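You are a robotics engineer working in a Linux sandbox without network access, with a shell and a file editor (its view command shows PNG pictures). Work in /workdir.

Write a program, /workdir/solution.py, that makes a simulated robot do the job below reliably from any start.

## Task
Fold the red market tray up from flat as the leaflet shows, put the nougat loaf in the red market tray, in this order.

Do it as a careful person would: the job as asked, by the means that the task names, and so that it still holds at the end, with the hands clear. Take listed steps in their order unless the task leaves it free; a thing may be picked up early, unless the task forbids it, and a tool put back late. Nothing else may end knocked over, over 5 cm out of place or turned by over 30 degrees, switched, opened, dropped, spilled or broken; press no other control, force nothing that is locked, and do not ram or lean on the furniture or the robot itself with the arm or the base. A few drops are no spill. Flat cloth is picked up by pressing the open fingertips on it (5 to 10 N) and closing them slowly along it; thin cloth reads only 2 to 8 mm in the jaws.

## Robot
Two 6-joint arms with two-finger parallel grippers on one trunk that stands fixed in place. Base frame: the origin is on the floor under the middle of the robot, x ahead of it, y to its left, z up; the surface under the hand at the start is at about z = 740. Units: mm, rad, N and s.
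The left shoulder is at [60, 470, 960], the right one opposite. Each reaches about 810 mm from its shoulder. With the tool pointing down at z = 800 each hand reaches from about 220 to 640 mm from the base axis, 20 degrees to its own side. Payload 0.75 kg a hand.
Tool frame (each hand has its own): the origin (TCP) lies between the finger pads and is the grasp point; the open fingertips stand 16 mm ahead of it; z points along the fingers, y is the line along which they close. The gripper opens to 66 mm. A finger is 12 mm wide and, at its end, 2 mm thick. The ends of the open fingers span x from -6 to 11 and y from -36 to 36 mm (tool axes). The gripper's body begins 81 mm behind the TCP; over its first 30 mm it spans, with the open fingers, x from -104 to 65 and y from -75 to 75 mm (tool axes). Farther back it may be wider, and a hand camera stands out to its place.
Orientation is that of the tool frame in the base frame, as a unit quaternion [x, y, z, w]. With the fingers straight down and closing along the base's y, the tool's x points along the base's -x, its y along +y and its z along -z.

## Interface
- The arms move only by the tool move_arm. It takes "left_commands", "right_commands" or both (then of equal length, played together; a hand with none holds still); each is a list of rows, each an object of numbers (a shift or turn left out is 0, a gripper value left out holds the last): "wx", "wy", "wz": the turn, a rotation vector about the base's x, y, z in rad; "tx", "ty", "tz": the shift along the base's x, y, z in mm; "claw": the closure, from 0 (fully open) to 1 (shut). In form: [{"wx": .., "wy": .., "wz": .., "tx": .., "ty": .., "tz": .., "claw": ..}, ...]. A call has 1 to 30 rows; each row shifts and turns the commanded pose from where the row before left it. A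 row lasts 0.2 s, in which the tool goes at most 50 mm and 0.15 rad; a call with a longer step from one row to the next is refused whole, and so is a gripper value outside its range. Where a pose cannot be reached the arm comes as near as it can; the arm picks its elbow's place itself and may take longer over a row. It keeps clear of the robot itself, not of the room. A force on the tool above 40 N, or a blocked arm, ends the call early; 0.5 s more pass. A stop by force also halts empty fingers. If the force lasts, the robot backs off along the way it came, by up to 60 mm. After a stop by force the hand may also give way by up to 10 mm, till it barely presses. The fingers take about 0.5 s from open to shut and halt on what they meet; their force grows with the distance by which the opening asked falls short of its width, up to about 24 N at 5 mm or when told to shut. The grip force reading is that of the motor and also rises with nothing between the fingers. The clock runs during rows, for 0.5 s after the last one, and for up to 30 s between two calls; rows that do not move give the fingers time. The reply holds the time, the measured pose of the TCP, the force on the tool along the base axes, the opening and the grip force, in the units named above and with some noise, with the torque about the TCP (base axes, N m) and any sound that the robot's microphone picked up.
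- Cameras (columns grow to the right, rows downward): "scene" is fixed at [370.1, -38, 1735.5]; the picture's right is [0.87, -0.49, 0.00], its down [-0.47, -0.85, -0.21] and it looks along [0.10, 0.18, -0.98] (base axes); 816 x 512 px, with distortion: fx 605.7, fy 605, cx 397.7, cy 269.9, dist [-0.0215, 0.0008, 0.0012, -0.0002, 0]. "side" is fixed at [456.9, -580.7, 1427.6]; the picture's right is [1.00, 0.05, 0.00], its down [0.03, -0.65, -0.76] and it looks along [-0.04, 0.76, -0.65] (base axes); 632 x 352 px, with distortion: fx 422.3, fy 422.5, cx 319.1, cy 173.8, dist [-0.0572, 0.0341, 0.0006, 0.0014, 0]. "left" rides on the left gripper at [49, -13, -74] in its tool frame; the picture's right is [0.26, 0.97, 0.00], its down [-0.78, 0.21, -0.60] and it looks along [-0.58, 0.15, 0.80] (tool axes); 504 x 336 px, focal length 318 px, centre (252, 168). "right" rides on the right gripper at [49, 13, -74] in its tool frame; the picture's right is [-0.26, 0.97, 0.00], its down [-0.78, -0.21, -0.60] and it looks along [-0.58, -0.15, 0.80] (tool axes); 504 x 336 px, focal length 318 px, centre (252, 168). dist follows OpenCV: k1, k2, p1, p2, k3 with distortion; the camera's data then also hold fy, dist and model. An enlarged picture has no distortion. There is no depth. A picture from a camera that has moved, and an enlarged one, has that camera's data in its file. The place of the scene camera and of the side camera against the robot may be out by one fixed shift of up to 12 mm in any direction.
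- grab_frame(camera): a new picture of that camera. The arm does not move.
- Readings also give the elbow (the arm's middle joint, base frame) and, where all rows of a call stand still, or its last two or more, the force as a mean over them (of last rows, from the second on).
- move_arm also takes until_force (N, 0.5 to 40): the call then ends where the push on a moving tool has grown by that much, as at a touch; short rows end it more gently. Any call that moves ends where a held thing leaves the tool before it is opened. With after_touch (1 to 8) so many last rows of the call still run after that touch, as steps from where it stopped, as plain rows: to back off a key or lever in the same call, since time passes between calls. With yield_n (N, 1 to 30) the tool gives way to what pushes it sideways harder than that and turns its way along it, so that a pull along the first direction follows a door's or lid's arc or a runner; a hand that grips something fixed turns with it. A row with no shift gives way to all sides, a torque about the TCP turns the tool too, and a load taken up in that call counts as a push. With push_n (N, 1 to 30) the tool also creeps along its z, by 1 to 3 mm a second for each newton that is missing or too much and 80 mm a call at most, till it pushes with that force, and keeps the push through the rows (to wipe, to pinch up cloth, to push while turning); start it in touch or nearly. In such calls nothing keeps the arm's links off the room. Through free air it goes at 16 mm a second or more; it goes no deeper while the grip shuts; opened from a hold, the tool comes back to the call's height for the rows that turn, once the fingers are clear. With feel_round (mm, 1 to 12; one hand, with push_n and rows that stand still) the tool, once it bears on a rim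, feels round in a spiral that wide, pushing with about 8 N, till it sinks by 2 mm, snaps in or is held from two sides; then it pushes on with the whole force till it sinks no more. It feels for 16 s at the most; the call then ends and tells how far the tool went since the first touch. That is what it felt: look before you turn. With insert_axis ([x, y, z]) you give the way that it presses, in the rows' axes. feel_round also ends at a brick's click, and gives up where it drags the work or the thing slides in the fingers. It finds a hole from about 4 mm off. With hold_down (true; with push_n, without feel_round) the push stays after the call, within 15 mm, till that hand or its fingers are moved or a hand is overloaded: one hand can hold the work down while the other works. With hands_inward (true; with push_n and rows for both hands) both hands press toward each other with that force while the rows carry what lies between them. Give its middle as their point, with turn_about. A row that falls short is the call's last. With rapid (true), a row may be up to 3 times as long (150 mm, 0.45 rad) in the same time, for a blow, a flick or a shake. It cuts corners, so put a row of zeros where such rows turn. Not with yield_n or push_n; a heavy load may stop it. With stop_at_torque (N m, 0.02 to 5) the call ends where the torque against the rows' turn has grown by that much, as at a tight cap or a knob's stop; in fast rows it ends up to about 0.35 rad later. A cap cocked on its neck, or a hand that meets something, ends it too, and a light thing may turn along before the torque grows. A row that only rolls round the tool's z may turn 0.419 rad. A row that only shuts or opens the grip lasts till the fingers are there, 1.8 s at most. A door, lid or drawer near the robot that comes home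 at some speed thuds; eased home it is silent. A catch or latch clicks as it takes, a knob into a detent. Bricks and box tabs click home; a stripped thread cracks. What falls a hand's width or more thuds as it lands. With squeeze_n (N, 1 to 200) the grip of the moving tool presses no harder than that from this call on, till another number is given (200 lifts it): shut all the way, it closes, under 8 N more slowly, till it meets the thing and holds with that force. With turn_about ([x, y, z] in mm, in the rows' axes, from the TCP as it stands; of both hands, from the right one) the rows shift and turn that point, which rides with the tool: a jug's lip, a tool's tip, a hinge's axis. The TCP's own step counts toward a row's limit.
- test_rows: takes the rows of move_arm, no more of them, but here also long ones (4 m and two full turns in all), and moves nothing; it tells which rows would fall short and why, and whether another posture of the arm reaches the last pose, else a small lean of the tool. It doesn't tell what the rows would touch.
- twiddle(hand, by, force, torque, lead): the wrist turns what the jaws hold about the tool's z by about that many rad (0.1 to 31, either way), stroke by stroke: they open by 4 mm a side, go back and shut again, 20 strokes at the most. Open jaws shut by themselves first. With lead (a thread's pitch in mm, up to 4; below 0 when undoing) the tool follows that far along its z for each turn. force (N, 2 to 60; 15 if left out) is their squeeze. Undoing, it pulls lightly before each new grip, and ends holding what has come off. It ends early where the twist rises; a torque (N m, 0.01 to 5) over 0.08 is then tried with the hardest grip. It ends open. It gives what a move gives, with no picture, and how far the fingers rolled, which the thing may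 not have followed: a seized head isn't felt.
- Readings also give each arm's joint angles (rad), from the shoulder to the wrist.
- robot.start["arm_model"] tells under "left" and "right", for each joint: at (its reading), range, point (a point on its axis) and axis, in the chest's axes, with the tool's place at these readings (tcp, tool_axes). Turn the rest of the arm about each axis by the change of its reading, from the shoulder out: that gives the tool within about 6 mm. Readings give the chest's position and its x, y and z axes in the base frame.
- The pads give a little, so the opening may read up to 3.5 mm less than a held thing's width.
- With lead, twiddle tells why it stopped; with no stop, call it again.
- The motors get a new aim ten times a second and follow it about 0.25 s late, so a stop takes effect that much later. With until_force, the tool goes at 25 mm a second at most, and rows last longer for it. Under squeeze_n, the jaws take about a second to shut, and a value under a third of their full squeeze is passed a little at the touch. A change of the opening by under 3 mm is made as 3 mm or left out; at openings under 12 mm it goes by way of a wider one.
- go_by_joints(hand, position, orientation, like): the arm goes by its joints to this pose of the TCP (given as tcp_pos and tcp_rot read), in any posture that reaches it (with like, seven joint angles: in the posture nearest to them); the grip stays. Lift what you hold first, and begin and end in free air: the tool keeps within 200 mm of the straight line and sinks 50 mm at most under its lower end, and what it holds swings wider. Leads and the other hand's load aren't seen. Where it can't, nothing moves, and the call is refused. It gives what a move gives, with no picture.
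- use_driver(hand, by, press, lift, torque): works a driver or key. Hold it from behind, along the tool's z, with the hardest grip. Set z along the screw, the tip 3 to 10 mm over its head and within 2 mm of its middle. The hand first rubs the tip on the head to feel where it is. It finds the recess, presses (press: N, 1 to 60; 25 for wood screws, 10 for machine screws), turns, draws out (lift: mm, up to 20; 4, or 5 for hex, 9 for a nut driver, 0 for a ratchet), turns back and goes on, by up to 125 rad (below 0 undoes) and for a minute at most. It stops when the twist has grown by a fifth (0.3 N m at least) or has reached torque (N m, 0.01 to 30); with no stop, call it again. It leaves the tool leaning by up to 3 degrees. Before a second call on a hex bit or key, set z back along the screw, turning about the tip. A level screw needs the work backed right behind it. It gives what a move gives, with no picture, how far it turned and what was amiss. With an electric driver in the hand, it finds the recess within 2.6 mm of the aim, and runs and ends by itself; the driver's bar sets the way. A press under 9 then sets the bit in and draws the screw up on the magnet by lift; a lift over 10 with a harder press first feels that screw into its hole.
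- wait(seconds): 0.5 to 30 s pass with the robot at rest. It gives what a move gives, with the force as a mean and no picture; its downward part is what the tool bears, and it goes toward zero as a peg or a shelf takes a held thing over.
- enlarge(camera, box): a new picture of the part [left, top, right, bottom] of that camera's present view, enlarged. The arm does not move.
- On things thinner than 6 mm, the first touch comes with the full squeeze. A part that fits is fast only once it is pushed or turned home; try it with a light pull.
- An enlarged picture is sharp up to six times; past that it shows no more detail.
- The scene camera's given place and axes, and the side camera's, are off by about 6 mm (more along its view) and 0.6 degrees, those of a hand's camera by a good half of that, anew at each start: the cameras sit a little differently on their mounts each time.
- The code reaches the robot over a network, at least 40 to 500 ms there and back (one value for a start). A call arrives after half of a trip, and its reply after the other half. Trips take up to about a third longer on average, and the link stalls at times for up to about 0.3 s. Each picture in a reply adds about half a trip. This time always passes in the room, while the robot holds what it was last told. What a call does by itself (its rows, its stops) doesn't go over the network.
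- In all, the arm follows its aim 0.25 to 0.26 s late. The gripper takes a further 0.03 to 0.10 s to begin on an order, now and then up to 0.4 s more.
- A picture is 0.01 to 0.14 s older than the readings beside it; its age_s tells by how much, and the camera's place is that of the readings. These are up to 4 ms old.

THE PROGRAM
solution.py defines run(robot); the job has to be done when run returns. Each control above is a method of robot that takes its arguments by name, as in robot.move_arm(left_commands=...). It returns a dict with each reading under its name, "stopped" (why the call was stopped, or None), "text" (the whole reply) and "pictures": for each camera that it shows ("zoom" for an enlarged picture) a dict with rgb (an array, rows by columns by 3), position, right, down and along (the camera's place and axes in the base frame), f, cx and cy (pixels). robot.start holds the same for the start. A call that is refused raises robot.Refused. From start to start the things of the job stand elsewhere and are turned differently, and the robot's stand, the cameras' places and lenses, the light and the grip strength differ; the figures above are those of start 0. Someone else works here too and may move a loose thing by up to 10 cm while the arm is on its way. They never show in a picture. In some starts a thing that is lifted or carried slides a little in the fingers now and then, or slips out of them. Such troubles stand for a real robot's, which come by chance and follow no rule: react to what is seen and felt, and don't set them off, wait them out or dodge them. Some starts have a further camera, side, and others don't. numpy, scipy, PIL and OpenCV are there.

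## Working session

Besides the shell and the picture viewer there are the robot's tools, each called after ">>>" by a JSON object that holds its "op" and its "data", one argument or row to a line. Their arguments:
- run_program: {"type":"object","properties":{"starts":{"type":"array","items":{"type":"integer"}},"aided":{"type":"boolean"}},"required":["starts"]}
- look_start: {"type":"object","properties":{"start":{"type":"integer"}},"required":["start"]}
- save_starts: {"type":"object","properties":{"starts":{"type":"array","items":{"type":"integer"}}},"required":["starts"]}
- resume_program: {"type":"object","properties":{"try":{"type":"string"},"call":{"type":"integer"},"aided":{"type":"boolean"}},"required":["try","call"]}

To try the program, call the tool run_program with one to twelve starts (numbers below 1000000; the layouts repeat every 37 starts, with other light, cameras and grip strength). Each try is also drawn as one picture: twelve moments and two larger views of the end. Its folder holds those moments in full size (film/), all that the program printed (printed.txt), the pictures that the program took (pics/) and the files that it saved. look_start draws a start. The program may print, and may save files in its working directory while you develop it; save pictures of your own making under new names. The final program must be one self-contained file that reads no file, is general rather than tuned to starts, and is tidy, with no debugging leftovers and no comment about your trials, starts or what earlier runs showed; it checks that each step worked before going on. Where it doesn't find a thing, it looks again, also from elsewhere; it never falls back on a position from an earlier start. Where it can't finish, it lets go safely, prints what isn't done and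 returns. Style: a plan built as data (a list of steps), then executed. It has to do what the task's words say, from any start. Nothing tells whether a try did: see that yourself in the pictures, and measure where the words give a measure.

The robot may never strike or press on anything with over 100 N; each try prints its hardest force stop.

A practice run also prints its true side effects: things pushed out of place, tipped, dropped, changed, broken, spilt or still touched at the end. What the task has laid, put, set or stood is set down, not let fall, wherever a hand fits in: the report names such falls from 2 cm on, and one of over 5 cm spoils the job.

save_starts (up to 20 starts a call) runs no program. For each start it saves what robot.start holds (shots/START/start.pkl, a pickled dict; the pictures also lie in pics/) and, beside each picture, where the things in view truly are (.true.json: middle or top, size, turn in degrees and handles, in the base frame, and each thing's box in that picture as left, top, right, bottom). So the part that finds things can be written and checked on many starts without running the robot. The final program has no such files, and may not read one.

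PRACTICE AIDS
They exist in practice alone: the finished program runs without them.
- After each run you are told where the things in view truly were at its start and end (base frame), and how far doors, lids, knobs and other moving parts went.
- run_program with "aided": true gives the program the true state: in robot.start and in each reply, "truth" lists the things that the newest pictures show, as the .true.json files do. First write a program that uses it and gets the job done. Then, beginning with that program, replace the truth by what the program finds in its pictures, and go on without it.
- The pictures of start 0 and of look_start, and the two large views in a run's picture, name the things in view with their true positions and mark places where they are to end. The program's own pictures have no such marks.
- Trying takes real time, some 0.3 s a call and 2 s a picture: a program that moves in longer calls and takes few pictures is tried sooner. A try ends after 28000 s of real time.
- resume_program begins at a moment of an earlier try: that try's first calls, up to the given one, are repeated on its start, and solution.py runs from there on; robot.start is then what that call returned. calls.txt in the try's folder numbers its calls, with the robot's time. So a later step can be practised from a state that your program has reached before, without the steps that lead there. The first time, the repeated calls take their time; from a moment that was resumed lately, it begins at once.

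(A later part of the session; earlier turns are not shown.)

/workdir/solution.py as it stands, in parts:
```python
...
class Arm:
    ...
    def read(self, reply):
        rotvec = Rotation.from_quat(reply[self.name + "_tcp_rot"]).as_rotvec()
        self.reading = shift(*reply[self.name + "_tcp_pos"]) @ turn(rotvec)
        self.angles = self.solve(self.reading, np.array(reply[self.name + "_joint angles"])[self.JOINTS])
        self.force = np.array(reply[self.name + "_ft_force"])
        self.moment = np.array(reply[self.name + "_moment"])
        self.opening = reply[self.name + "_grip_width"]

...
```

```bash
cd /workdir && dev/S 081 && cp -r src dev/src_081
```

```text
081_start1132 
  [0] [1] slide 
  [2] to(350,160,98,8) pinch lift to(350,300,71,5) bend [3] pinch lift to(448,300,100) bend 
  [4] to(406,-50,90) tuck tuck [5] to(420,90,90) {off  e++-10} tuck tuck [6] crease roll C2 [7] to(392,-50,90) crease roll C2 
  [8] [9] [10] [11] slide
081_start1170 
  [0] [1] slide 
  [2] to(294,265,60,5) pinch pinch lift bend [3] to(476,300,90) pinch lift to(476,300,100) bend {off  e+++13} 
  [4] to(406,-50,90) {off  e+++13} {off  e+++13} tuck {off  e+++13} tuck {off  e+++13} {off  e+++13} [5] to(406,90,90) {off  e+++13} {off  e+++13} tuck tuck [6] crease roll C2 [7] to(378,-50,90) crease roll C2 
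  [8] [9] [10] [11] slide
081_start1210 
  [0] [1] slide 
  [2] pinch lift to(350,300,84,4) bend [3] pinch to(476,300,80) lift to(476,300,100) bend 
  [4] to(406,-50,90) tuck tuck [5] to(406,90,90) tuck tuck [6] crease roll C2 [7] to(378,-50,90) crease roll C2 
  [8] [9] [10] [11] slide
081_start1248 
  [0] [1] slide 
  [2] to(294,300,75,3) pinch lift bend [3] pinch to(476,300,80) lift to(476,300,100) bend 
  [4] to(406,-50,90) tuck tuck [5] to(406,90,90) tuck tuck [6] crease roll C2 [7] to(392,-50,90) crease roll C2 
  [8] [9] [10] [11] slide
081_start1287 
  [0] [1] slide 
  [2] to(302,300,41,8) pinch pinch lift bend [3] pinch pinch lift to(442,195,100) bend 
  [4] to(400,-50,90) tuck tuck [5] to(414,90,90) tuck tuck [6] crease roll C2 [7] to(386,-15,90) crease roll C2 
  [8] [9] [10] [11] slide
081_start1325 
  [0] [1] slide 
  [2] to(378,265,108,1) pinch lift bend [3] pinch to(476,300,80) lift to(476,300,100) bend 
  [4] to(406,-50,90) tuck tuck [5] to(406,90,90) tuck tuck [6] crease roll C2 [7] to(392,-50,90) crease roll C2 
  [8] [9] [10] [11] slide {off [0.9, 5.2, 0.3] }
081_start1364 
  [0] [1] slide 
  [2] to(350,300,91,5) pinch lift bend [3] pinch to(476,300,80) lift to(476,300,100) bend {off  e+++13} 
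  [4] to(406,-50,90) {off  e+++13} {off  e+++13} tuck {off  e+++13} tuck {off  e+++13} {off  e+++12} [5] to(406,90,90) {off  e+++12} {off  e+++12} tuck {off  e++-12} tuck {off  e++-12} {off  e++-12} [6] {off  e++-12} crease {off  e++-12} roll C2 [7] to(392,-50,90) crease roll C2 
  [8] [9] [10] [11] slide
081_start1402 
  [0] [1] slide 
  [2] to(360,300,48,1) pinch lift to(346,300,43,8) bend {off  e--+18} [3] pinch {off  e--+17} lift {off  e--+17} to(444,230,90) {off  e--+16} bend {off  e+++14 e--+16} 
  [4] to(402,-50,90) {off  e+++14 e--+15} {off  e+++13 e--+14} tuck {off  e+++13 e--+14} tuck {off  e+++13} {off  e+++13} [5] to(402,90,90) {off  e+++13} {off  e+++13} tuck tuck [6] crease roll C2 [7] to(388,-50,90) crease roll C2 
  [8] [9] [10] [11] slide
081_start1440 
  [0] [1] 
  [2] to(346,300,73,7) pinch lift bend [3] pinch to(472,300,80) lift to(472,300,100) bend 
  [4] to(388,-50,90) tuck tuck [5] to(416,90,90) tuck tuck [6] crease roll C2 [7] to(388,-15,90) crease roll C2 
  [8] [9] [10] [11] slide slide
081_start1479 
  [0] [1] slide 
  [2] to(354,300,107,4) pinch lift bend [3] pinch to(466,300,80) lift to(466,300,100) bend 
  [4] to(396,-50,90) tuck tuck [5] to(410,90,90) tuck tuck [6] crease roll C2 [7] to(382,-50,90) crease roll C2 
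  [8] [9] [10] [11] slide
081_start1480 
  [0] [1] slide 
  [2] pinch to(346,300,83,7) lift bend [3] to(472,300,90) pinch lift bend 
  [4] to(402,-50,90) tuck tuck [5] to(416,90,90) tuck tuck [6] crease TILT roll C2 [7] to(388,-50,90) crease roll C2 
  [8] [9] [10] [11] slide
081_start1522 
  [0] [1] slide 
  [2] to(294,265,57,3) pinch lift bend [3] pinch lift to(448,195,100) bend 
  [4] to(406,-50,90) tuck tuck [5] to(406,90,90) tuck tuck [6] crease roll C2 [7] to(392,-50,90) crease roll C2 {off [1.2, 6.3, 0.0] } 
  [8] [9] [10] [11] slide
```

View /workdir/runs/081_start1440/film.png

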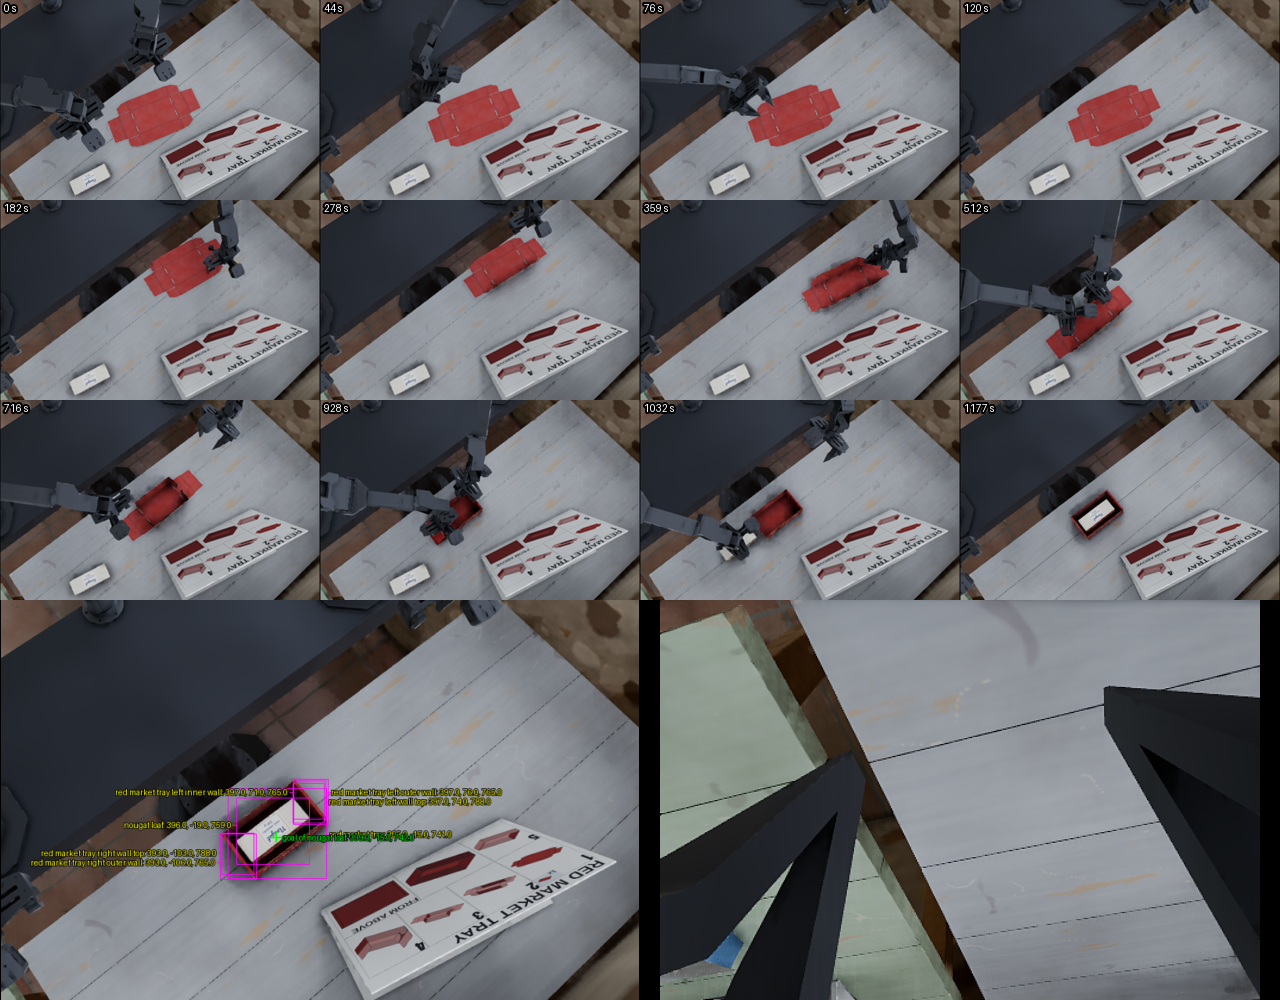

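```bash
cd /workdir && cat src/[a-z]_*.py > solution.py && python3 -m py_compile solution.py && wc solution.py && (python3 -m pyflakes solution.py 2>/dev/null; grep -n -i "truth\|open(\|pickle\|debug\|start [0-9]" solution.py); python3 - <<'E'
import re
s=open('/workdir/solution.py').read()
for n in set(re.findall(r'def (\w+)',s))|set(re.findall(r'^([A-Z_]{3,})\b',s,re.M)):
    if len(re.findall(r'\b'+n+r'\b',s))<2: print('unused',n)
E
python3 -c "print([(n,n%37) for n in range(2000,2040)])"
```

```text
 1641  9319 78495 solution.py
unused run
unused __getitem__
unused __setitem__
[(2000, 2), (2001, 3), (2002, 4), (2003, 5), (2004, 6), (2005, 7), (2006, 8), (2007, 9), (2008, 10), (2009, 11), (2010, 12), (2011, 13), (2012, 14), (2013, 15), (2014, 16), (2015, 17), (2016, 18), (2017, 19), (2018, 20), (2019, 21), (2020, 22), (2021, 23), (2022, 24), (2023, 25), (2024, 26), (2025, 27), (2026, 28), (2027, 29), (2028, 30), (2029, 31), (2030, 32), (2031, 33), (2032, 34), (2033, 35), (2034, 36), (2035, 0), (2036, 1), (2037, 2), (2038, 3), (2039, 4)]
```

>>> {"op": "run_program", "data": {
  "starts": [2000,2001,2002,2004,2005,2006,2007,2011,2013,2019,2023,2026]
}}

```text
start 2000: the program ran to its end; ended at 1126 s after 448 calls; force stops 0; side effects: none; picture: runs/082_start2000/film.png
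truly, at the start (base frame, mm): red market tray middle [466.0, 177.0, 741.0], turned 82.0 degrees; nougat loaf middle [441.0, -196.0, 757.0], turned 140.0 degrees; red market tray inside top [462.0, 178.0, 742.0], turned 82.0 degrees; red market tray right back ear middle [408.0, 297.0, 741.0], turned to 0.0 degrees (shut 90.0, open 0.0); red market tray left inner wall middle [443.0, 13.0, 741.0], turned to -0.0 degrees (shut 90.0, open 0.0); red market tray left back ear middle [378.0, 78.0, 741.0], turned to 0.0 degrees (shut 90.0, open 0.0); red market tray left wall top middle [447.0, 38.0, 741.0], turned to -0.0 degrees (shut 90.0, open 0.0); red market tray back wall middle [391.0, 188.0, 741.0], turned to -0.0 degrees (shut 90.0, open 0.0); red market tray right outer wall middle [481.0, 291.0, 741.0], turned to 0.0 degrees (shut 90.0, open 0.0); red market tray right wall top middle [485.0, 316.0, 741.0], turned to -0.0 degrees (shut 90.0, open 0.0); red market tray left outer wall middle [450.0, 64.0, 741.0], turned to 0.0 degrees (shut 90.0, open 0.0); red market tray right inner wall middle [488.0, 342.0, 741.0], turned to -0.0 degrees (shut 90.0, open 0.0); red market tray right front ear middle [554.0, 277.0, 741.0], turned to 0.0 degrees (shut 90.0, open 0.0); red market tray left front ear middle [524.0, 58.0, 741.0], turned to -0.0 degrees (shut 90.0, open 0.0); red market tray front wall middle [541.0, 167.0, 741.0], turned to -0.0 degrees (shut 90.0, open 0.0)
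truly, at the end (base frame, mm): red market tray middle [400.0, -17.0, 741.0], turned 90.0 degrees; nougat loaf middle [399.0, -17.0, 759.0], turned 90.0 degrees; red market tray inside top [396.0, -17.0, 742.0], turned 90.0 degrees; red market tray left wall top middle [399.0, -106.0, 788.0], turned to 90.3 degrees (shut 90.0, open 0.0); red market tray left back ear middle [370.0, -105.0, 763.0], turned to 89.5 degrees (shut 90.0, open 0.0); red market tray left outer wall middle [399.0, -108.0, 765.0], turned to 89.4 degrees (shut 90.0, open 0.0); red market tray left inner wall middle [399.0, -103.0, 765.0], turned to 89.7 degrees (shut 90.0, open 0.0); red market tray left front ear middle [429.0, -106.0, 763.0], turned to 89.4 degrees (shut 90.0, open 0.0); red market tray right wall top middle [400.0, 72.0, 788.0], turned to 89.4 degrees (shut 90.0, open 0.0); red market tray right back ear middle [371.0, 72.0, 763.0], turned to 89.4 degrees (shut 90.0, open 0.0); red market tray right outer wall middle [400.0, 74.0, 765.0], turned to 89.4 degrees (shut 90.0, open 0.0); red market tray right inner wall middle [400.0, 69.0, 765.0], turned to 89.8 degrees (shut 90.0, open 0.0); red market tray right front ear middle [430.0, 71.0, 763.0], turned to 89.4 degrees (shut 90.0, open 0.0)
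truly, parts that move: red market tray right back ear turns from 90 (shut) to 0 (open) degrees: 0 at the start, 0 to 145.5 on the way, 89.4 at the end; red market tray left inner wall turns from 90 (shut) to 0 (open) degrees: -0 at the start, -0.2 to 108.5 on the way, 89.7 at the end; red market tray left back ear turns from 90 (shut) to 0 (open) degrees: 0 at the start, -1.4 to 143.4 on the way, 89.5 at the end; red market tray left wall top turns from 90 (shut) to 0 (open) degrees: -0 at the start, -0.9 to 133.9 on the way, 90.3 at the end; red market tray back wall turns from 90 (shut) to 0 (open) degrees: -0 at the start, -0.3 to 130.2 on the way, 90.5 at the end; red market tray right outer wall turns from 90 (shut) to 0 (open) degrees: 0 at the start, -4.2 to 90.6 on the way, 89.4 at the end; red market tray right wall top turns from 90 (shut) to 0 (open) degrees: -0 at the start, -0 to 133 on the way, 89.4 at the end; red market tray left outer wall turns from 90 (shut) to 0 (open) degrees: 0 at the start, -11.6 to 90.5 on the way, 89.4 at the end
The tray is folded and the loaf lies in it.

start 2001: the program ran to its end; ended at 1279 s after 455 calls; force stops 0; side effects: none; picture: runs/082_start2001/film.png
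truly, at the start (base frame, mm): red market tray middle [466.0, 37.0, 741.0], turned -51.0 degrees; nougat loaf middle [435.0, -216.0, 757.0], turned -169.0 degrees; red market tray inside top [469.0, 39.0, 742.0], turned -51.0 degrees; red market tray left inner wall middle [361.0, 165.0, 741.0], turned to -0.0 degrees (shut 90.0, open 0.0); red market tray left wall top middle [377.0, 145.0, 741.0], turned to -0.0 degrees (shut 90.0, open 0.0); red market tray left front ear middle [339.0, 75.0, 741.0], turned to -0.0 degrees (shut 90.0, open 0.0); red market tray left outer wall middle [393.0, 125.0, 741.0], turned to 0.0 degrees (shut 90.0, open 0.0); red market tray left back ear middle [453.0, 169.0, 741.0], turned to 0.0 degrees (shut 90.0, open 0.0); red market tray front wall middle [408.0, -11.0, 741.0], turned to -0.0 degrees (shut 90.0, open 0.0); red market tray right front ear middle [480.0, -96.0, 741.0], turned to 0.0 degrees (shut 90.0, open 0.0); red market tray back wall middle [525.0, 85.0, 741.0], turned to -0.0 degrees (shut 90.0, open 0.0); red market tray right outer wall middle [539.0, -52.0, 741.0], turned to 0.0 degrees (shut 90.0, open 0.0); red market tray right wall top middle [555.0, -71.0, 741.0], turned to -0.0 degrees (shut 90.0, open 0.0); red market tray right inner wall middle [571.0, -91.0, 741.0], turned to -0.0 degrees (shut 90.0, open 0.0); red market tray right back ear middle [594.0, -2.0, 741.0], turned to 0.0 degrees (shut 90.0, open 0.0)
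truly, at the end (base frame, mm): red market tray middle [399.0, -16.0, 741.0], turned -91.0 degrees; nougat loaf middle [399.0, -18.0, 759.0], turned 89.0 degrees; red market tray inside top [403.0, -16.0, 742.0], turned -91.0 degrees; red market tray right wall top middle [398.0, -104.0, 788.0], turned to 94.4 degrees (shut 90.0, open 0.0); red market tray right front ear middle [368.0, -104.0, 763.0], turned to 89.5 degrees (shut 90.0, open 0.0); red market tray right outer wall middle [398.0, -107.0, 765.0], turned to 89.5 degrees (shut 90.0, open 0.0); red market tray right inner wall middle [398.0, -102.0, 765.0], turned to 85.7 degrees (shut 90.0, open 0.0); red market tray right back ear middle [428.0, -105.0, 763.0], turned to 89.4 degrees (shut 90.0, open 0.0); red market tray left wall top middle [401.0, 73.0, 788.0], turned to 87.8 degrees (shut 90.0, open 0.0); red market tray left front ear middle [371.0, 74.0, 763.0], turned to 89.4 degrees (shut 90.0, open 0.0); red market tray left outer wall middle [401.0, 75.0, 765.0], turned to 89.4 degrees (shut 90.0, open 0.0); red market tray left inner wall middle [401.0, 70.0, 765.0], turned to 91.3 degrees (shut 90.0, open 0.0); red market tray left back ear middle [431.0, 73.0, 763.0], turned to 89.4 degrees (shut 90.0, open 0.0)
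truly, parts that move: red market tray left inner wall turns from 90 (shut) to 0 (open) degrees: -0 at the start, -0 to 116.3 on the way, 91.3 at the end; red market tray left wall top turns from 90 (shut) to 0 (open) degrees: -0 at the start, -0 to 138.6 on the way, 87.8 at the end; red market tray left front ear turns from 90 (shut) to 0 (open) degrees: -0 at the start, -0 to 143.6 on the way, 89.4 at the end; red market tray left outer wall turns from 90 (shut) to 0 (open) degrees: 0 at the start, -4.8 to 90.6 on the way, 89.4 at the end; red market tray left back ear turns from 90 (shut) to 0 (open) degrees: 0 at the start, 0 to 146.5 on the way, 89.4 at the end; red market tray front wall turns from 90 (shut) to 0 (open) degrees: -0 at the start, -0 to 129.8 on the way, 90.6 at the end; red market tray right front ear turns from 90 (shut) to 0 (open) degrees: 0 at the start, -0.8 to 140.5 on the way, 89.5 at the end; red market tray back wall turns from 90 (shut) to 0 (open) degrees: -0 at the start, -0 to 131.5 on the way, 89.2 at the end
The tray is folded and the loaf lies in it.

start 2002: the program ran to its end; ended at 1195 s after 435 calls; force stops 0; side effects: none; picture: runs/082_start2002/film.png
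truly, at the start (base frame, mm): red market tray middle [522.0, 216.0, 741.0], turned -167.0 degrees; nougat loaf middle [416.0, -117.0, 757.0], turned -87.0 degrees; red market tray inside top [523.0, 212.0, 742.0], turned -167.0 degrees; red market tray right front ear middle [398.0, 264.0, 741.0], turned to 0.0 degrees (shut 90.0, open 0.0); red market tray front wall middle [506.0, 290.0, 741.0], turned to -0.0 degrees (shut 90.0, open 0.0); red market tray right outer wall middle [411.0, 191.0, 741.0], turned to 0.0 degrees (shut 90.0, open 0.0); red market tray right wall top middle [386.0, 185.0, 741.0], turned to -0.0 degrees (shut 90.0, open 0.0); red market tray right inner wall middle [361.0, 180.0, 741.0], turned to -0.0 degrees (shut 90.0, open 0.0); red market tray right back ear middle [431.0, 120.0, 741.0], turned to 0.0 degrees (shut 90.0, open 0.0); red market tray left front ear middle [614.0, 313.0, 741.0], turned to -0.0 degrees (shut 90.0, open 0.0); red market tray back wall middle [539.0, 142.0, 741.0], turned to -0.0 degrees (shut 90.0, open 0.0); red market tray left outer wall middle [634.0, 241.0, 741.0], turned to 0.0 degrees (shut 90.0, open 0.0); red market tray left wall top middle [659.0, 247.0, 741.0], turned to -0.0 degrees (shut 90.0, open 0.0); red market tray left back ear middle [647.0, 168.0, 741.0], turned to 0.0 degrees (shut 90.0, open 0.0); red market tray left inner wall middle [684.0, 252.0, 741.0], turned to -0.0 degrees (shut 90.0, open 0.0)
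truly, at the end (base frame, mm): red market tray middle [390.0, -15.0, 741.0], turned -89.0 degrees; nougat loaf middle [389.0, -14.0, 759.0], turned -89.0 degrees; red market tray inside top [394.0, -14.0, 742.0], turned -89.0 degrees; red market tray right wall top middle [391.0, -103.0, 788.0], turned to 95.2 degrees (shut 90.0, open 0.0); red market tray right front ear middle [362.0, -104.0, 763.0], turned to 89.5 degrees (shut 90.0, open 0.0); red market tray right outer wall middle [391.0, -106.0, 765.0], turned to 89.5 degrees (shut 90.0, open 0.0); red market tray right inner wall middle [391.0, -101.0, 764.0], turned to 84.7 degrees (shut 90.0, open 0.0); red market tray right back ear middle [421.0, -103.0, 763.0], turned to 89.4 degrees (shut 90.0, open 0.0); red market tray left wall top middle [389.0, 74.0, 788.0], turned to 87.7 degrees (shut 90.0, open 0.0); red market tray left front ear middle [359.0, 74.0, 763.0], turned to 89.4 degrees (shut 90.0, open 0.0); red market tray left outer wall middle [389.0, 76.0, 765.0], turned to 89.4 degrees (shut 90.0, open 0.0); red market tray left inner wall middle [389.0, 71.0, 765.0], turned to 91.4 degrees (shut 90.0, open 0.0); red market tray left back ear middle [419.0, 74.0, 763.0], turned to 89.4 degrees (shut 90.0, open 0.0)
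truly, parts that move: red market tray right front ear turns from 90 (shut) to 0 (open) degrees: 0 at the start, -1.5 to 145.2 on the way, 89.5 at the end; red market tray front wall turns from 90 (shut) to 0 (open) degrees: -0 at the start, -0.2 to 130.3 on the way, 90.3 at the end; red market tray right outer wall turns from 90 (shut) to 0 (open) degrees: 0 at the start, -12.2 to 90.6 on the way, 89.5 at the end; red market tray right wall top turns from 90 (shut) to 0 (open) degrees: -0 at the start, -2.5 to 124.5 on the way, 95.2 at the end; red market tray right inner wall turns from 90 (shut) to 0 (open) degrees: -0 at the start, -1.4 to 107 on the way, 84.7 at the end; red market tray right back ear turns from 90 (shut) to 0 (open) degrees: 0 at the start, 0 to 145.5 on the way, 89.4 at the end; red market tray left front ear turns from 90 (shut) to 0 (open) degrees: -0 at the start, -0 to 142.5 on the way, 89.4 at the end; red market tray back wall turns from 90 (shut) to 0 (open) degrees: -0 at the start, -0 to 131.5 on the way, 89.2 at the end
The tray is folded and the loaf lies in it.

start 2004: the program ran to its end; ended at 1379 s after 460 calls; force stops 0; side effects: none; picture: runs/082_start2004/film.png
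truly, at the start (base frame, mm): red market tray middle [328.0, 19.0, 741.0], turned -53.0 degrees; nougat loaf middle [451.0, -222.0, 757.0], turned -77.0 degrees; red market tray inside top [331.0, 21.0, 742.0], turned -53.0 degrees; red market tray left back ear middle [320.0, 152.0, 741.0], turned to 0.0 degrees (shut 90.0, open 0.0); red market tray left outer wall middle [259.0, 110.0, 741.0], turned to 0.0 degrees (shut 90.0, open 0.0); red market tray back wall middle [388.0, 64.0, 741.0], turned to -0.0 degrees (shut 90.0, open 0.0); red market tray left wall top middle [243.0, 130.0, 741.0], turned to -0.0 degrees (shut 90.0, open 0.0); red market tray left inner wall middle [228.0, 151.0, 741.0], turned to -0.0 degrees (shut 90.0, open 0.0); red market tray right front ear middle [336.0, -114.0, 741.0], turned to 0.0 degrees (shut 90.0, open 0.0); red market tray right inner wall middle [428.0, -113.0, 741.0], turned to -0.0 degrees (shut 90.0, open 0.0); red market tray left front ear middle [202.0, 62.0, 741.0], turned to -0.0 degrees (shut 90.0, open 0.0); red market tray right wall top middle [413.0, -93.0, 741.0], turned to -0.0 degrees (shut 90.0, open 0.0); red market tray right outer wall middle [397.0, -72.0, 741.0], turned to 0.0 degrees (shut 90.0, open 0.0); red market tray front wall middle [268.0, -27.0, 741.0], turned to -0.0 degrees (shut 90.0, open 0.0); red market tray right back ear middle [454.0, -25.0, 741.0], turned to 0.0 degrees (shut 90.0, open 0.0); leaflet middle [667.0, 81.0, 873.0], turned -73.0 degrees
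truly, at the end (base frame, mm): red market tray middle [393.0, -46.0, 741.0], turned -90.0 degrees; nougat loaf middle [392.0, -50.0, 759.0], turned 90.0 degrees; red market tray inside top [397.0, -46.0, 742.0], turned -90.0 degrees; red market tray right wall top middle [393.0, -134.0, 788.0], turned to 94.5 degrees (shut 90.0, open 0.0); red market tray right front ear middle [363.0, -134.0, 763.0], turned to 89.4 degrees (shut 90.0, open 0.0); red market tray right outer wall middle [393.0, -137.0, 765.0], turned to 89.5 degrees (shut 90.0, open 0.0); red market tray right inner wall middle [393.0, -132.0, 765.0], turned to 85.5 degrees (shut 90.0, open 0.0); red market tray right back ear middle [423.0, -134.0, 763.0], turned to 89.4 degrees (shut 90.0, open 0.0); red market tray front wall middle [341.0, -45.0, 765.0], turned to 90.1 degrees (shut 90.0, open 0.0); red market tray left wall top middle [394.0, 43.0, 788.0], turned to 87.7 degrees (shut 90.0, open 0.0); red market tray left front ear middle [364.0, 43.0, 763.0], turned to 89.4 degrees (shut 90.0, open 0.0); red market tray left outer wall middle [394.0, 45.0, 765.0], turned to 89.4 degrees (shut 90.0, open 0.0); red market tray back wall middle [445.0, -46.0, 764.0], turned to 89.2 degrees (shut 90.0, open 0.0)
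truly, parts that move: red market tray left back ear turns from 90 (shut) to 0 (open) degrees: 0 at the start, 0 to 144.9 on the way, 89.4 at the end; red market tray left outer wall turns from 90 (shut) to 0 (open) degrees: 0 at the start, -7 to 90.6 on the way, 89.4 at the end; red market tray back wall turns from 90 (shut) to 0 (open) degrees: -0 at the start, -0.1 to 131.1 on the way, 89.2 at the end; red market tray left wall top turns from 90 (shut) to 0 (open) degrees: -0 at the start, -0 to 136.1 on the way, 87.7 at the end; red market tray left inner wall turns from 90 (shut) to 0 (open) degrees: -0 at the start, -0.1 to 118.2 on the way, 91.4 at the end; red market tray right front ear turns from 90 (shut) to 0 (open) degrees: 0 at the start, -2 to 144.6 on the way, 89.4 at the end; red market tray right inner wall turns from 90 (shut) to 0 (open) degrees: -0 at the start, -0.9 to 102.3 on the way, 85.5 at the end; red market tray left front ear turns from 90 (shut) to 0 (open) degrees: -0 at the start, -0 to 145.3 on the way, 89.4 at the end
The tray is folded and the loaf lies in it.

start 2005: the program ran to its end; ended at 1142 s after 446 calls; force stops 0; side effects: none; picture: runs/082_start2005/film.png
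truly, at the start (base frame, mm): red market tray middle [392.0, 111.0, 741.0], turned 84.0 degrees; nougat loaf middle [441.0, -233.0, 757.0], turned -27.0 degrees; red market tray inside top [388.0, 112.0, 742.0], turned 84.0 degrees; red market tray left inner wall middle [374.0, -53.0, 741.0], turned to -0.0 degrees (shut 90.0, open 0.0); red market tray left wall top middle [377.0, -28.0, 741.0], turned to -0.0 degrees (shut 90.0, open 0.0); red market tray left outer wall middle [380.0, -2.0, 741.0], turned to 0.0 degrees (shut 90.0, open 0.0); red market tray left back ear middle [307.0, 10.0, 741.0], turned to 0.0 degrees (shut 90.0, open 0.0); red market tray left front ear middle [454.0, -7.0, 741.0], turned to -0.0 degrees (shut 90.0, open 0.0); red market tray back wall middle [317.0, 120.0, 741.0], turned to -0.0 degrees (shut 90.0, open 0.0); red market tray right back ear middle [331.0, 230.0, 741.0], turned to 0.0 degrees (shut 90.0, open 0.0); red market tray right outer wall middle [405.0, 225.0, 741.0], turned to 0.0 degrees (shut 90.0, open 0.0); red market tray right wall top middle [408.0, 251.0, 741.0], turned to -0.0 degrees (shut 90.0, open 0.0); red market tray front wall middle [468.0, 103.0, 741.0], turned to -0.0 degrees (shut 90.0, open 0.0); red market tray right inner wall middle [411.0, 276.0, 741.0], turned to -0.0 degrees (shut 90.0, open 0.0); red market tray right front ear middle [478.0, 213.0, 741.0], turned to 0.0 degrees (shut 90.0, open 0.0); leaflet middle [665.0, 61.0, 873.0], turned -90.0 degrees
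truly, at the end (base frame, mm): red market tray middle [384.0, -50.0, 741.0], turned 88.0 degrees; nougat loaf middle [385.0, -47.0, 759.0], turned 90.0 degrees; red market tray inside top [380.0, -50.0, 742.0], turned 88.0 degrees; red market tray left wall top middle [382.0, -138.0, 788.0], turned to 89.1 degrees (shut 90.0, open 0.0); red market tray left back ear middle [352.0, -138.0, 762.0], turned to 89.5 degrees (shut 90.0, open 0.0); red market tray left outer wall middle [382.0, -141.0, 765.0], turned to 89.4 degrees (shut 90.0, open 0.0); red market tray left inner wall middle [382.0, -136.0, 765.0], turned to 91.0 degrees (shut 90.0, open 0.0); red market tray left front ear middle [412.0, -139.0, 763.0], turned to 89.4 degrees (shut 90.0, open 0.0); red market tray back wall middle [333.0, -48.0, 764.0], turned to 91.0 degrees (shut 90.0, open 0.0); red market tray right wall top middle [387.0, 39.0, 788.0], turned to 89.0 degrees (shut 90.0, open 0.0); red market tray right back ear middle [357.0, 40.0, 762.0], turned to 89.5 degrees (shut 90.0, open 0.0); red market tray right outer wall middle [387.0, 41.0, 765.0], turned to 89.4 degrees (shut 90.0, open 0.0); red market tray front wall middle [436.0, -51.0, 764.0], turned to 89.3 degrees (shut 90.0, open 0.0)
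truly, parts that move: red market tray left inner wall turns from 90 (shut) to 0 (open) degrees: -0 at the start, -0.8 to 105.6 on the way, 91 at the end; red market tray left wall top turns from 90 (shut) to 0 (open) degrees: -0 at the start, -1.7 to 137 on the way, 89.1 at the end; red market tray left outer wall turns from 90 (shut) to 0 (open) degrees: 0 at the start, -11.2 to 90.6 on the way, 89.4 at the end; red market tray left back ear turns from 90 (shut) to 0 (open) degrees: 0 at the start, -1.4 to 146.1 on the way, 89.5 at the end; red market tray left front ear turns from 90 (shut) to 0 (open) degrees: -0 at the start, -1.3 to 145.1 on the way, 89.4 at the end; red market tray back wall turns from 90 (shut) to 0 (open) degrees: -0 at the start, -0.3 to 130.3 on the way, 91 at the end; red market tray right back ear turns from 90 (shut) to 0 (open) degrees: 0 at the start, 0 to 141.4 on the way, 89.5 at the end; red market tray right outer wall turns from 90 (shut) to 0 (open) degrees: 0 at the start, -5.5 to 90.6 on the way, 89.4 at the end
The tray is folded and the loaf lies in it.

start 2006: the program ran to its end; ended at 1144 s after 431 calls; force stops 0; side effects: none; picture: runs/082_start2006/film.png
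truly, at the start (base frame, mm): red market tray middle [533.0, 230.0, 741.0], turned -124.0 degrees; nougat loaf middle [417.0, -96.0, 757.0], turned -137.0 degrees; red market tray inside top [536.0, 227.0, 742.0], turned -124.0 degrees; red market tray front wall middle [470.0, 271.0, 741.0], turned to -0.0 degrees (shut 90.0, open 0.0); red market tray right inner wall middle [441.0, 91.0, 741.0], turned to -0.0 degrees (shut 90.0, open 0.0); red market tray right front ear middle [410.0, 178.0, 741.0], turned to 0.0 degrees (shut 90.0, open 0.0); red market tray right wall top middle [455.0, 113.0, 741.0], turned to -0.0 degrees (shut 90.0, open 0.0); red market tray left front ear middle [532.0, 363.0, 741.0], turned to -0.0 degrees (shut 90.0, open 0.0); red market tray right outer wall middle [470.0, 134.0, 741.0], turned to 0.0 degrees (shut 90.0, open 0.0); red market tray right back ear middle [533.0, 96.0, 741.0], turned to 0.0 degrees (shut 90.0, open 0.0); red market tray left outer wall middle [596.0, 325.0, 741.0], turned to 0.0 degrees (shut 90.0, open 0.0); red market tray left wall top middle [610.0, 346.0, 741.0], turned to -0.0 degrees (shut 90.0, open 0.0); red market tray back wall middle [596.0, 188.0, 741.0], turned to -0.0 degrees (shut 90.0, open 0.0); red market tray left inner wall middle [624.0, 368.0, 741.0], turned to -0.0 degrees (shut 90.0, open 0.0); red market tray left back ear middle [656.0, 281.0, 741.0], turned to 0.0 degrees (shut 90.0, open 0.0)
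truly, at the end (base frame, mm): red market tray middle [402.0, -14.0, 741.0], turned -90.0 degrees; nougat loaf middle [403.0, -11.0, 759.0], turned 90.0 degrees; red market tray inside top [406.0, -14.0, 742.0], turned -90.0 degrees; red market tray right wall top middle [402.0, -103.0, 788.0], turned to 91.2 degrees (shut 90.0, open 0.0); red market tray right front ear middle [373.0, -103.0, 763.0], turned to 89.5 degrees (shut 90.0, open 0.0); red market tray right outer wall middle [402.0, -105.0, 765.0], turned to 89.4 degrees (shut 90.0, open 0.0); red market tray right inner wall middle [402.0, -100.0, 765.0], turned to 88.8 degrees (shut 90.0, open 0.0); red market tray right back ear middle [432.0, -102.0, 763.0], turned to 89.4 degrees (shut 90.0, open 0.0); red market tray left wall top middle [401.0, 75.0, 788.0], turned to 87.4 degrees (shut 90.0, open 0.0); red market tray left front ear middle [372.0, 75.0, 763.0], turned to 89.5 degrees (shut 90.0, open 0.0); red market tray left outer wall middle [401.0, 77.0, 765.0], turned to 89.4 degrees (shut 90.0, open 0.0); red market tray left inner wall middle [401.0, 72.0, 765.0], turned to 91.7 degrees (shut 90.0, open 0.0); red market tray left back ear middle [431.0, 75.0, 763.0], turned to 89.4 degrees (shut 90.0, open 0.0)
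truly, parts that move: red market tray front wall turns from 90 (shut) to 0 (open) degrees: -0 at the start, -0.2 to 130.2 on the way, 90.6 at the end; red market tray right inner wall turns from 90 (shut) to 0 (open) degrees: -0 at the start, -1.2 to 107.9 on the way, 88.8 at the end; red market tray right front ear turns from 90 (shut) to 0 (open) degrees: 0 at the start, -0.8 to 145.8 on the way, 89.5 at the end; red market tray right wall top turns from 90 (shut) to 0 (open) degrees: -0 at the start, -2.2 to 136.1 on the way, 91.2 at the end; red market tray left front ear turns from 90 (shut) to 0 (open) degrees: -0 at the start, -0 to 141.5 on the way, 89.5 at the end; red market tray right outer wall turns from 90 (shut) to 0 (open) degrees: 0 at the start, -11.3 to 90.5 on the way, 89.4 at the end; red market tray right back ear turns from 90 (shut) to 0 (open) degrees: 0 at the start, -0.5 to 147.6 on the way, 89.4 at the end; red market tray left outer wall turns from 90 (shut) to 0 (open) degrees: 0 at the start, -3.4 to 90.6 on the way, 89.4 at the end
The tray is folded and the loaf lies in it.

start 2007: the program ran to its end; ended at 1226 s after 448 calls; force stops 0; side effects: none; picture: runs/082_start2007/film.png
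truly, at the start (base frame, mm): red market tray middle [430.0, 102.0, 741.0], turned -115.0 degrees; nougat loaf middle [545.0, -157.0, 757.0], turned -141.0 degrees; red market tray inside top [434.0, 100.0, 742.0], turned -115.0 degrees; red market tray right inner wall middle [360.0, -48.0, 741.0], turned to -0.0 degrees (shut 90.0, open 0.0); red market tray right wall top middle [371.0, -25.0, 741.0], turned to -0.0 degrees (shut 90.0, open 0.0); red market tray right outer wall middle [382.0, -2.0, 741.0], turned to 0.0 degrees (shut 90.0, open 0.0); red market tray right front ear middle [316.0, 33.0, 741.0], turned to 0.0 degrees (shut 90.0, open 0.0); red market tray right back ear middle [450.0, -29.0, 741.0], turned to 0.0 degrees (shut 90.0, open 0.0); red market tray left front ear middle [410.0, 234.0, 741.0], turned to -0.0 degrees (shut 90.0, open 0.0); red market tray left outer wall middle [478.0, 206.0, 741.0], turned to 0.0 degrees (shut 90.0, open 0.0); red market tray left wall top middle [489.0, 229.0, 741.0], turned to -0.0 degrees (shut 90.0, open 0.0); red market tray front wall middle [362.0, 134.0, 741.0], turned to -0.0 degrees (shut 90.0, open 0.0); red market tray left inner wall middle [500.0, 252.0, 741.0], turned to -0.0 degrees (shut 90.0, open 0.0); red market tray back wall middle [499.0, 70.0, 741.0], turned to -0.0 degrees (shut 90.0, open 0.0); red market tray left back ear middle [544.0, 171.0, 741.0], turned to 0.0 degrees (shut 90.0, open 0.0)
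truly, at the end (base frame, mm): red market tray middle [393.0, -15.0, 741.0], turned -90.0 degrees; nougat loaf middle [393.0, -20.0, 759.0], turned 90.0 degrees; red market tray inside top [397.0, -15.0, 742.0], turned -90.0 degrees; red market tray right wall top middle [393.0, -104.0, 788.0], turned to 89.7 degrees (shut 90.0, open 0.0); red market tray right front ear middle [363.0, -103.0, 762.0], turned to 89.5 degrees (shut 90.0, open 0.0); red market tray right outer wall middle [393.0, -106.0, 765.0], turned to 89.4 degrees (shut 90.0, open 0.0); red market tray right inner wall middle [393.0, -101.0, 765.0], turned to 90.5 degrees (shut 90.0, open 0.0); red market tray right back ear middle [423.0, -104.0, 763.0], turned to 89.4 degrees (shut 90.0, open 0.0); red market tray left wall top middle [394.0, 74.0, 788.0], turned to 86.9 degrees (shut 90.0, open 0.0); red market tray left front ear middle [364.0, 74.0, 762.0], turned to 89.5 degrees (shut 90.0, open 0.0); red market tray left outer wall middle [394.0, 76.0, 765.0], turned to 89.4 degrees (shut 90.0, open 0.0); red market tray left inner wall middle [394.0, 71.0, 765.0], turned to 92.2 degrees (shut 90.0, open 0.0); red market tray left back ear middle [424.0, 74.0, 763.0], turned to 89.4 degrees (shut 90.0, open 0.0)
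truly, parts that move: red market tray right inner wall turns from 90 (shut) to 0 (open) degrees: -0 at the start, -1.1 to 107.1 on the way, 90.5 at the end; red market tray right wall top turns from 90 (shut) to 0 (open) degrees: -0 at the start, -2.2 to 133 on the way, 89.7 at the end; red market tray right outer wall turns from 90 (shut) to 0 (open) degrees: 0 at the start, -12.2 to 90.5 on the way, 89.4 at the end; red market tray right front ear turns from 90 (shut) to 0 (open) degrees: 0 at the start, -1.4 to 144.2 on the way, 89.5 at the end; red market tray right back ear turns from 90 (shut) to 0 (open) degrees: 0 at the start, -1.2 to 145.7 on the way, 89.4 at the end; red market tray left front ear turns from 90 (shut) to 0 (open) degrees: -0 at the start, -0 to 141.1 on the way, 89.5 at the end; red market tray left outer wall turns from 90 (shut) to 0 (open) degrees: 0 at the start, -5.1 to 90.6 on the way, 89.4 at the end; red market tray left wall top turns from 90 (shut) to 0 (open) degrees: -0 at the start, -0 to 113.4 on the way, 86.9 at the end
move the loaf out of the way: missed the loaf
The tray is folded and the loaf lies in it.

start 2011: the program ran to its end; ended at 1160 s after 440 calls; force stops 0; side effects: none; picture: runs/082_start2011/film.png
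truly, at the start (base frame, mm): red market tray middle [453.0, 226.0, 741.0], turned 94.0 degrees; nougat loaf middle [417.0, -119.0, 757.0], turned -123.0 degrees; red market tray inside top [449.0, 226.0, 742.0], turned 94.0 degrees; red market tray right inner wall middle [440.0, 391.0, 741.0], turned to -0.0 degrees (shut 90.0, open 0.0); red market tray right wall top middle [442.0, 366.0, 741.0], turned to -0.0 degrees (shut 90.0, open 0.0); red market tray right outer wall middle [444.0, 340.0, 741.0], turned to 0.0 degrees (shut 90.0, open 0.0); red market tray right back ear middle [370.0, 330.0, 741.0], turned to 0.0 degrees (shut 90.0, open 0.0); red market tray right front ear middle [518.0, 342.0, 741.0], turned to 0.0 degrees (shut 90.0, open 0.0); hive roof middle [500.0, -845.0, 778.0], turned -90.0 degrees; hive body middle [322.0, -900.0, 791.0], turned -90.0 degrees; red market tray back wall middle [377.0, 220.0, 741.0], turned to -0.0 degrees (shut 90.0, open 0.0); red market tray front wall middle [528.0, 232.0, 741.0], turned to -0.0 degrees (shut 90.0, open 0.0); leaflet middle [715.0, 201.0, 873.0], turned -96.0 degrees; red market tray left outer wall middle [462.0, 112.0, 741.0], turned to 0.0 degrees (shut 90.0, open 0.0); red market tray left back ear middle [388.0, 110.0, 741.0], turned to 0.0 degrees (shut 90.0, open 0.0); red market tray left front ear middle [535.0, 121.0, 741.0], turned to -0.0 degrees (shut 90.0, open 0.0)
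truly, at the end (base frame, mm): red market tray middle [402.0, -48.0, 741.0], turned 89.0 degrees; nougat loaf middle [403.0, -51.0, 759.0], turned 89.0 degrees; red market tray inside top [398.0, -48.0, 742.0], turned 89.0 degrees; red market tray left wall top middle [401.0, -137.0, 788.0], turned to 92.0 degrees (shut 90.0, open 0.0); red market tray left back ear middle [371.0, -137.0, 763.0], turned to 89.4 degrees (shut 90.0, open 0.0); red market tray left outer wall middle [401.0, -139.0, 765.0], turned to 89.4 degrees (shut 90.0, open 0.0); red market tray left inner wall middle [401.0, -135.0, 765.0], turned to 88.0 degrees (shut 90.0, open 0.0); red market tray left front ear middle [431.0, -137.0, 763.0], turned to 89.4 degrees (shut 90.0, open 0.0); red market tray back wall middle [351.0, -48.0, 765.0], turned to 90.2 degrees (shut 90.0, open 0.0); red market tray right wall top middle [404.0, 40.0, 788.0], turned to 89.9 degrees (shut 90.0, open 0.0); red market tray right back ear middle [374.0, 41.0, 763.0], turned to 89.4 degrees (shut 90.0, open 0.0); red market tray right outer wall middle [404.0, 43.0, 765.0], turned to 89.4 degrees (shut 90.0, open 0.0)
truly, parts that move: red market tray right inner wall turns from 90 (shut) to 0 (open) degrees: -0 at the start, -0 to 119.8 on the way, 89.4 at the end; red market tray right wall top turns from 90 (shut) to 0 (open) degrees: -0 at the start, -0 to 134.8 on the way, 89.9 at the end; red market tray right outer wall turns from 90 (shut) to 0 (open) degrees: 0 at the start, -6.4 to 90.6 on the way, 89.4 at the end; red market tray right back ear turns from 90 (shut) to 0 (open) degrees: 0 at the start, 0 to 146.1 on the way, 89.4 at the end; red market tray right front ear turns from 90 (shut)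 to 0 (open) degrees: 0 at the start, 0 to 144.6 on the way, 89.4 at the end; red market tray back wall turns from 90 (shut) to 0 (open) degrees: -0 at the start, -0.1 to 130.4 on the way, 90.2 at the end; red market tray front wall turns from 90 (shut) to 0 (open) degrees: -0 at the start, -0.3 to 130.8 on the way, 89.2 at the end; red market tray left outer wall turns from 90 (shut) to 0 (open) degrees: 0 at the start, -8.3 to 90.7 on the way, 89.4 at the end
The tray is folded and the loaf lies in it.

start 2013: the program ran to its end; ended at 1127 s after 435 calls; force stops 0; side effects: none; picture: runs/082_start2013/film.png
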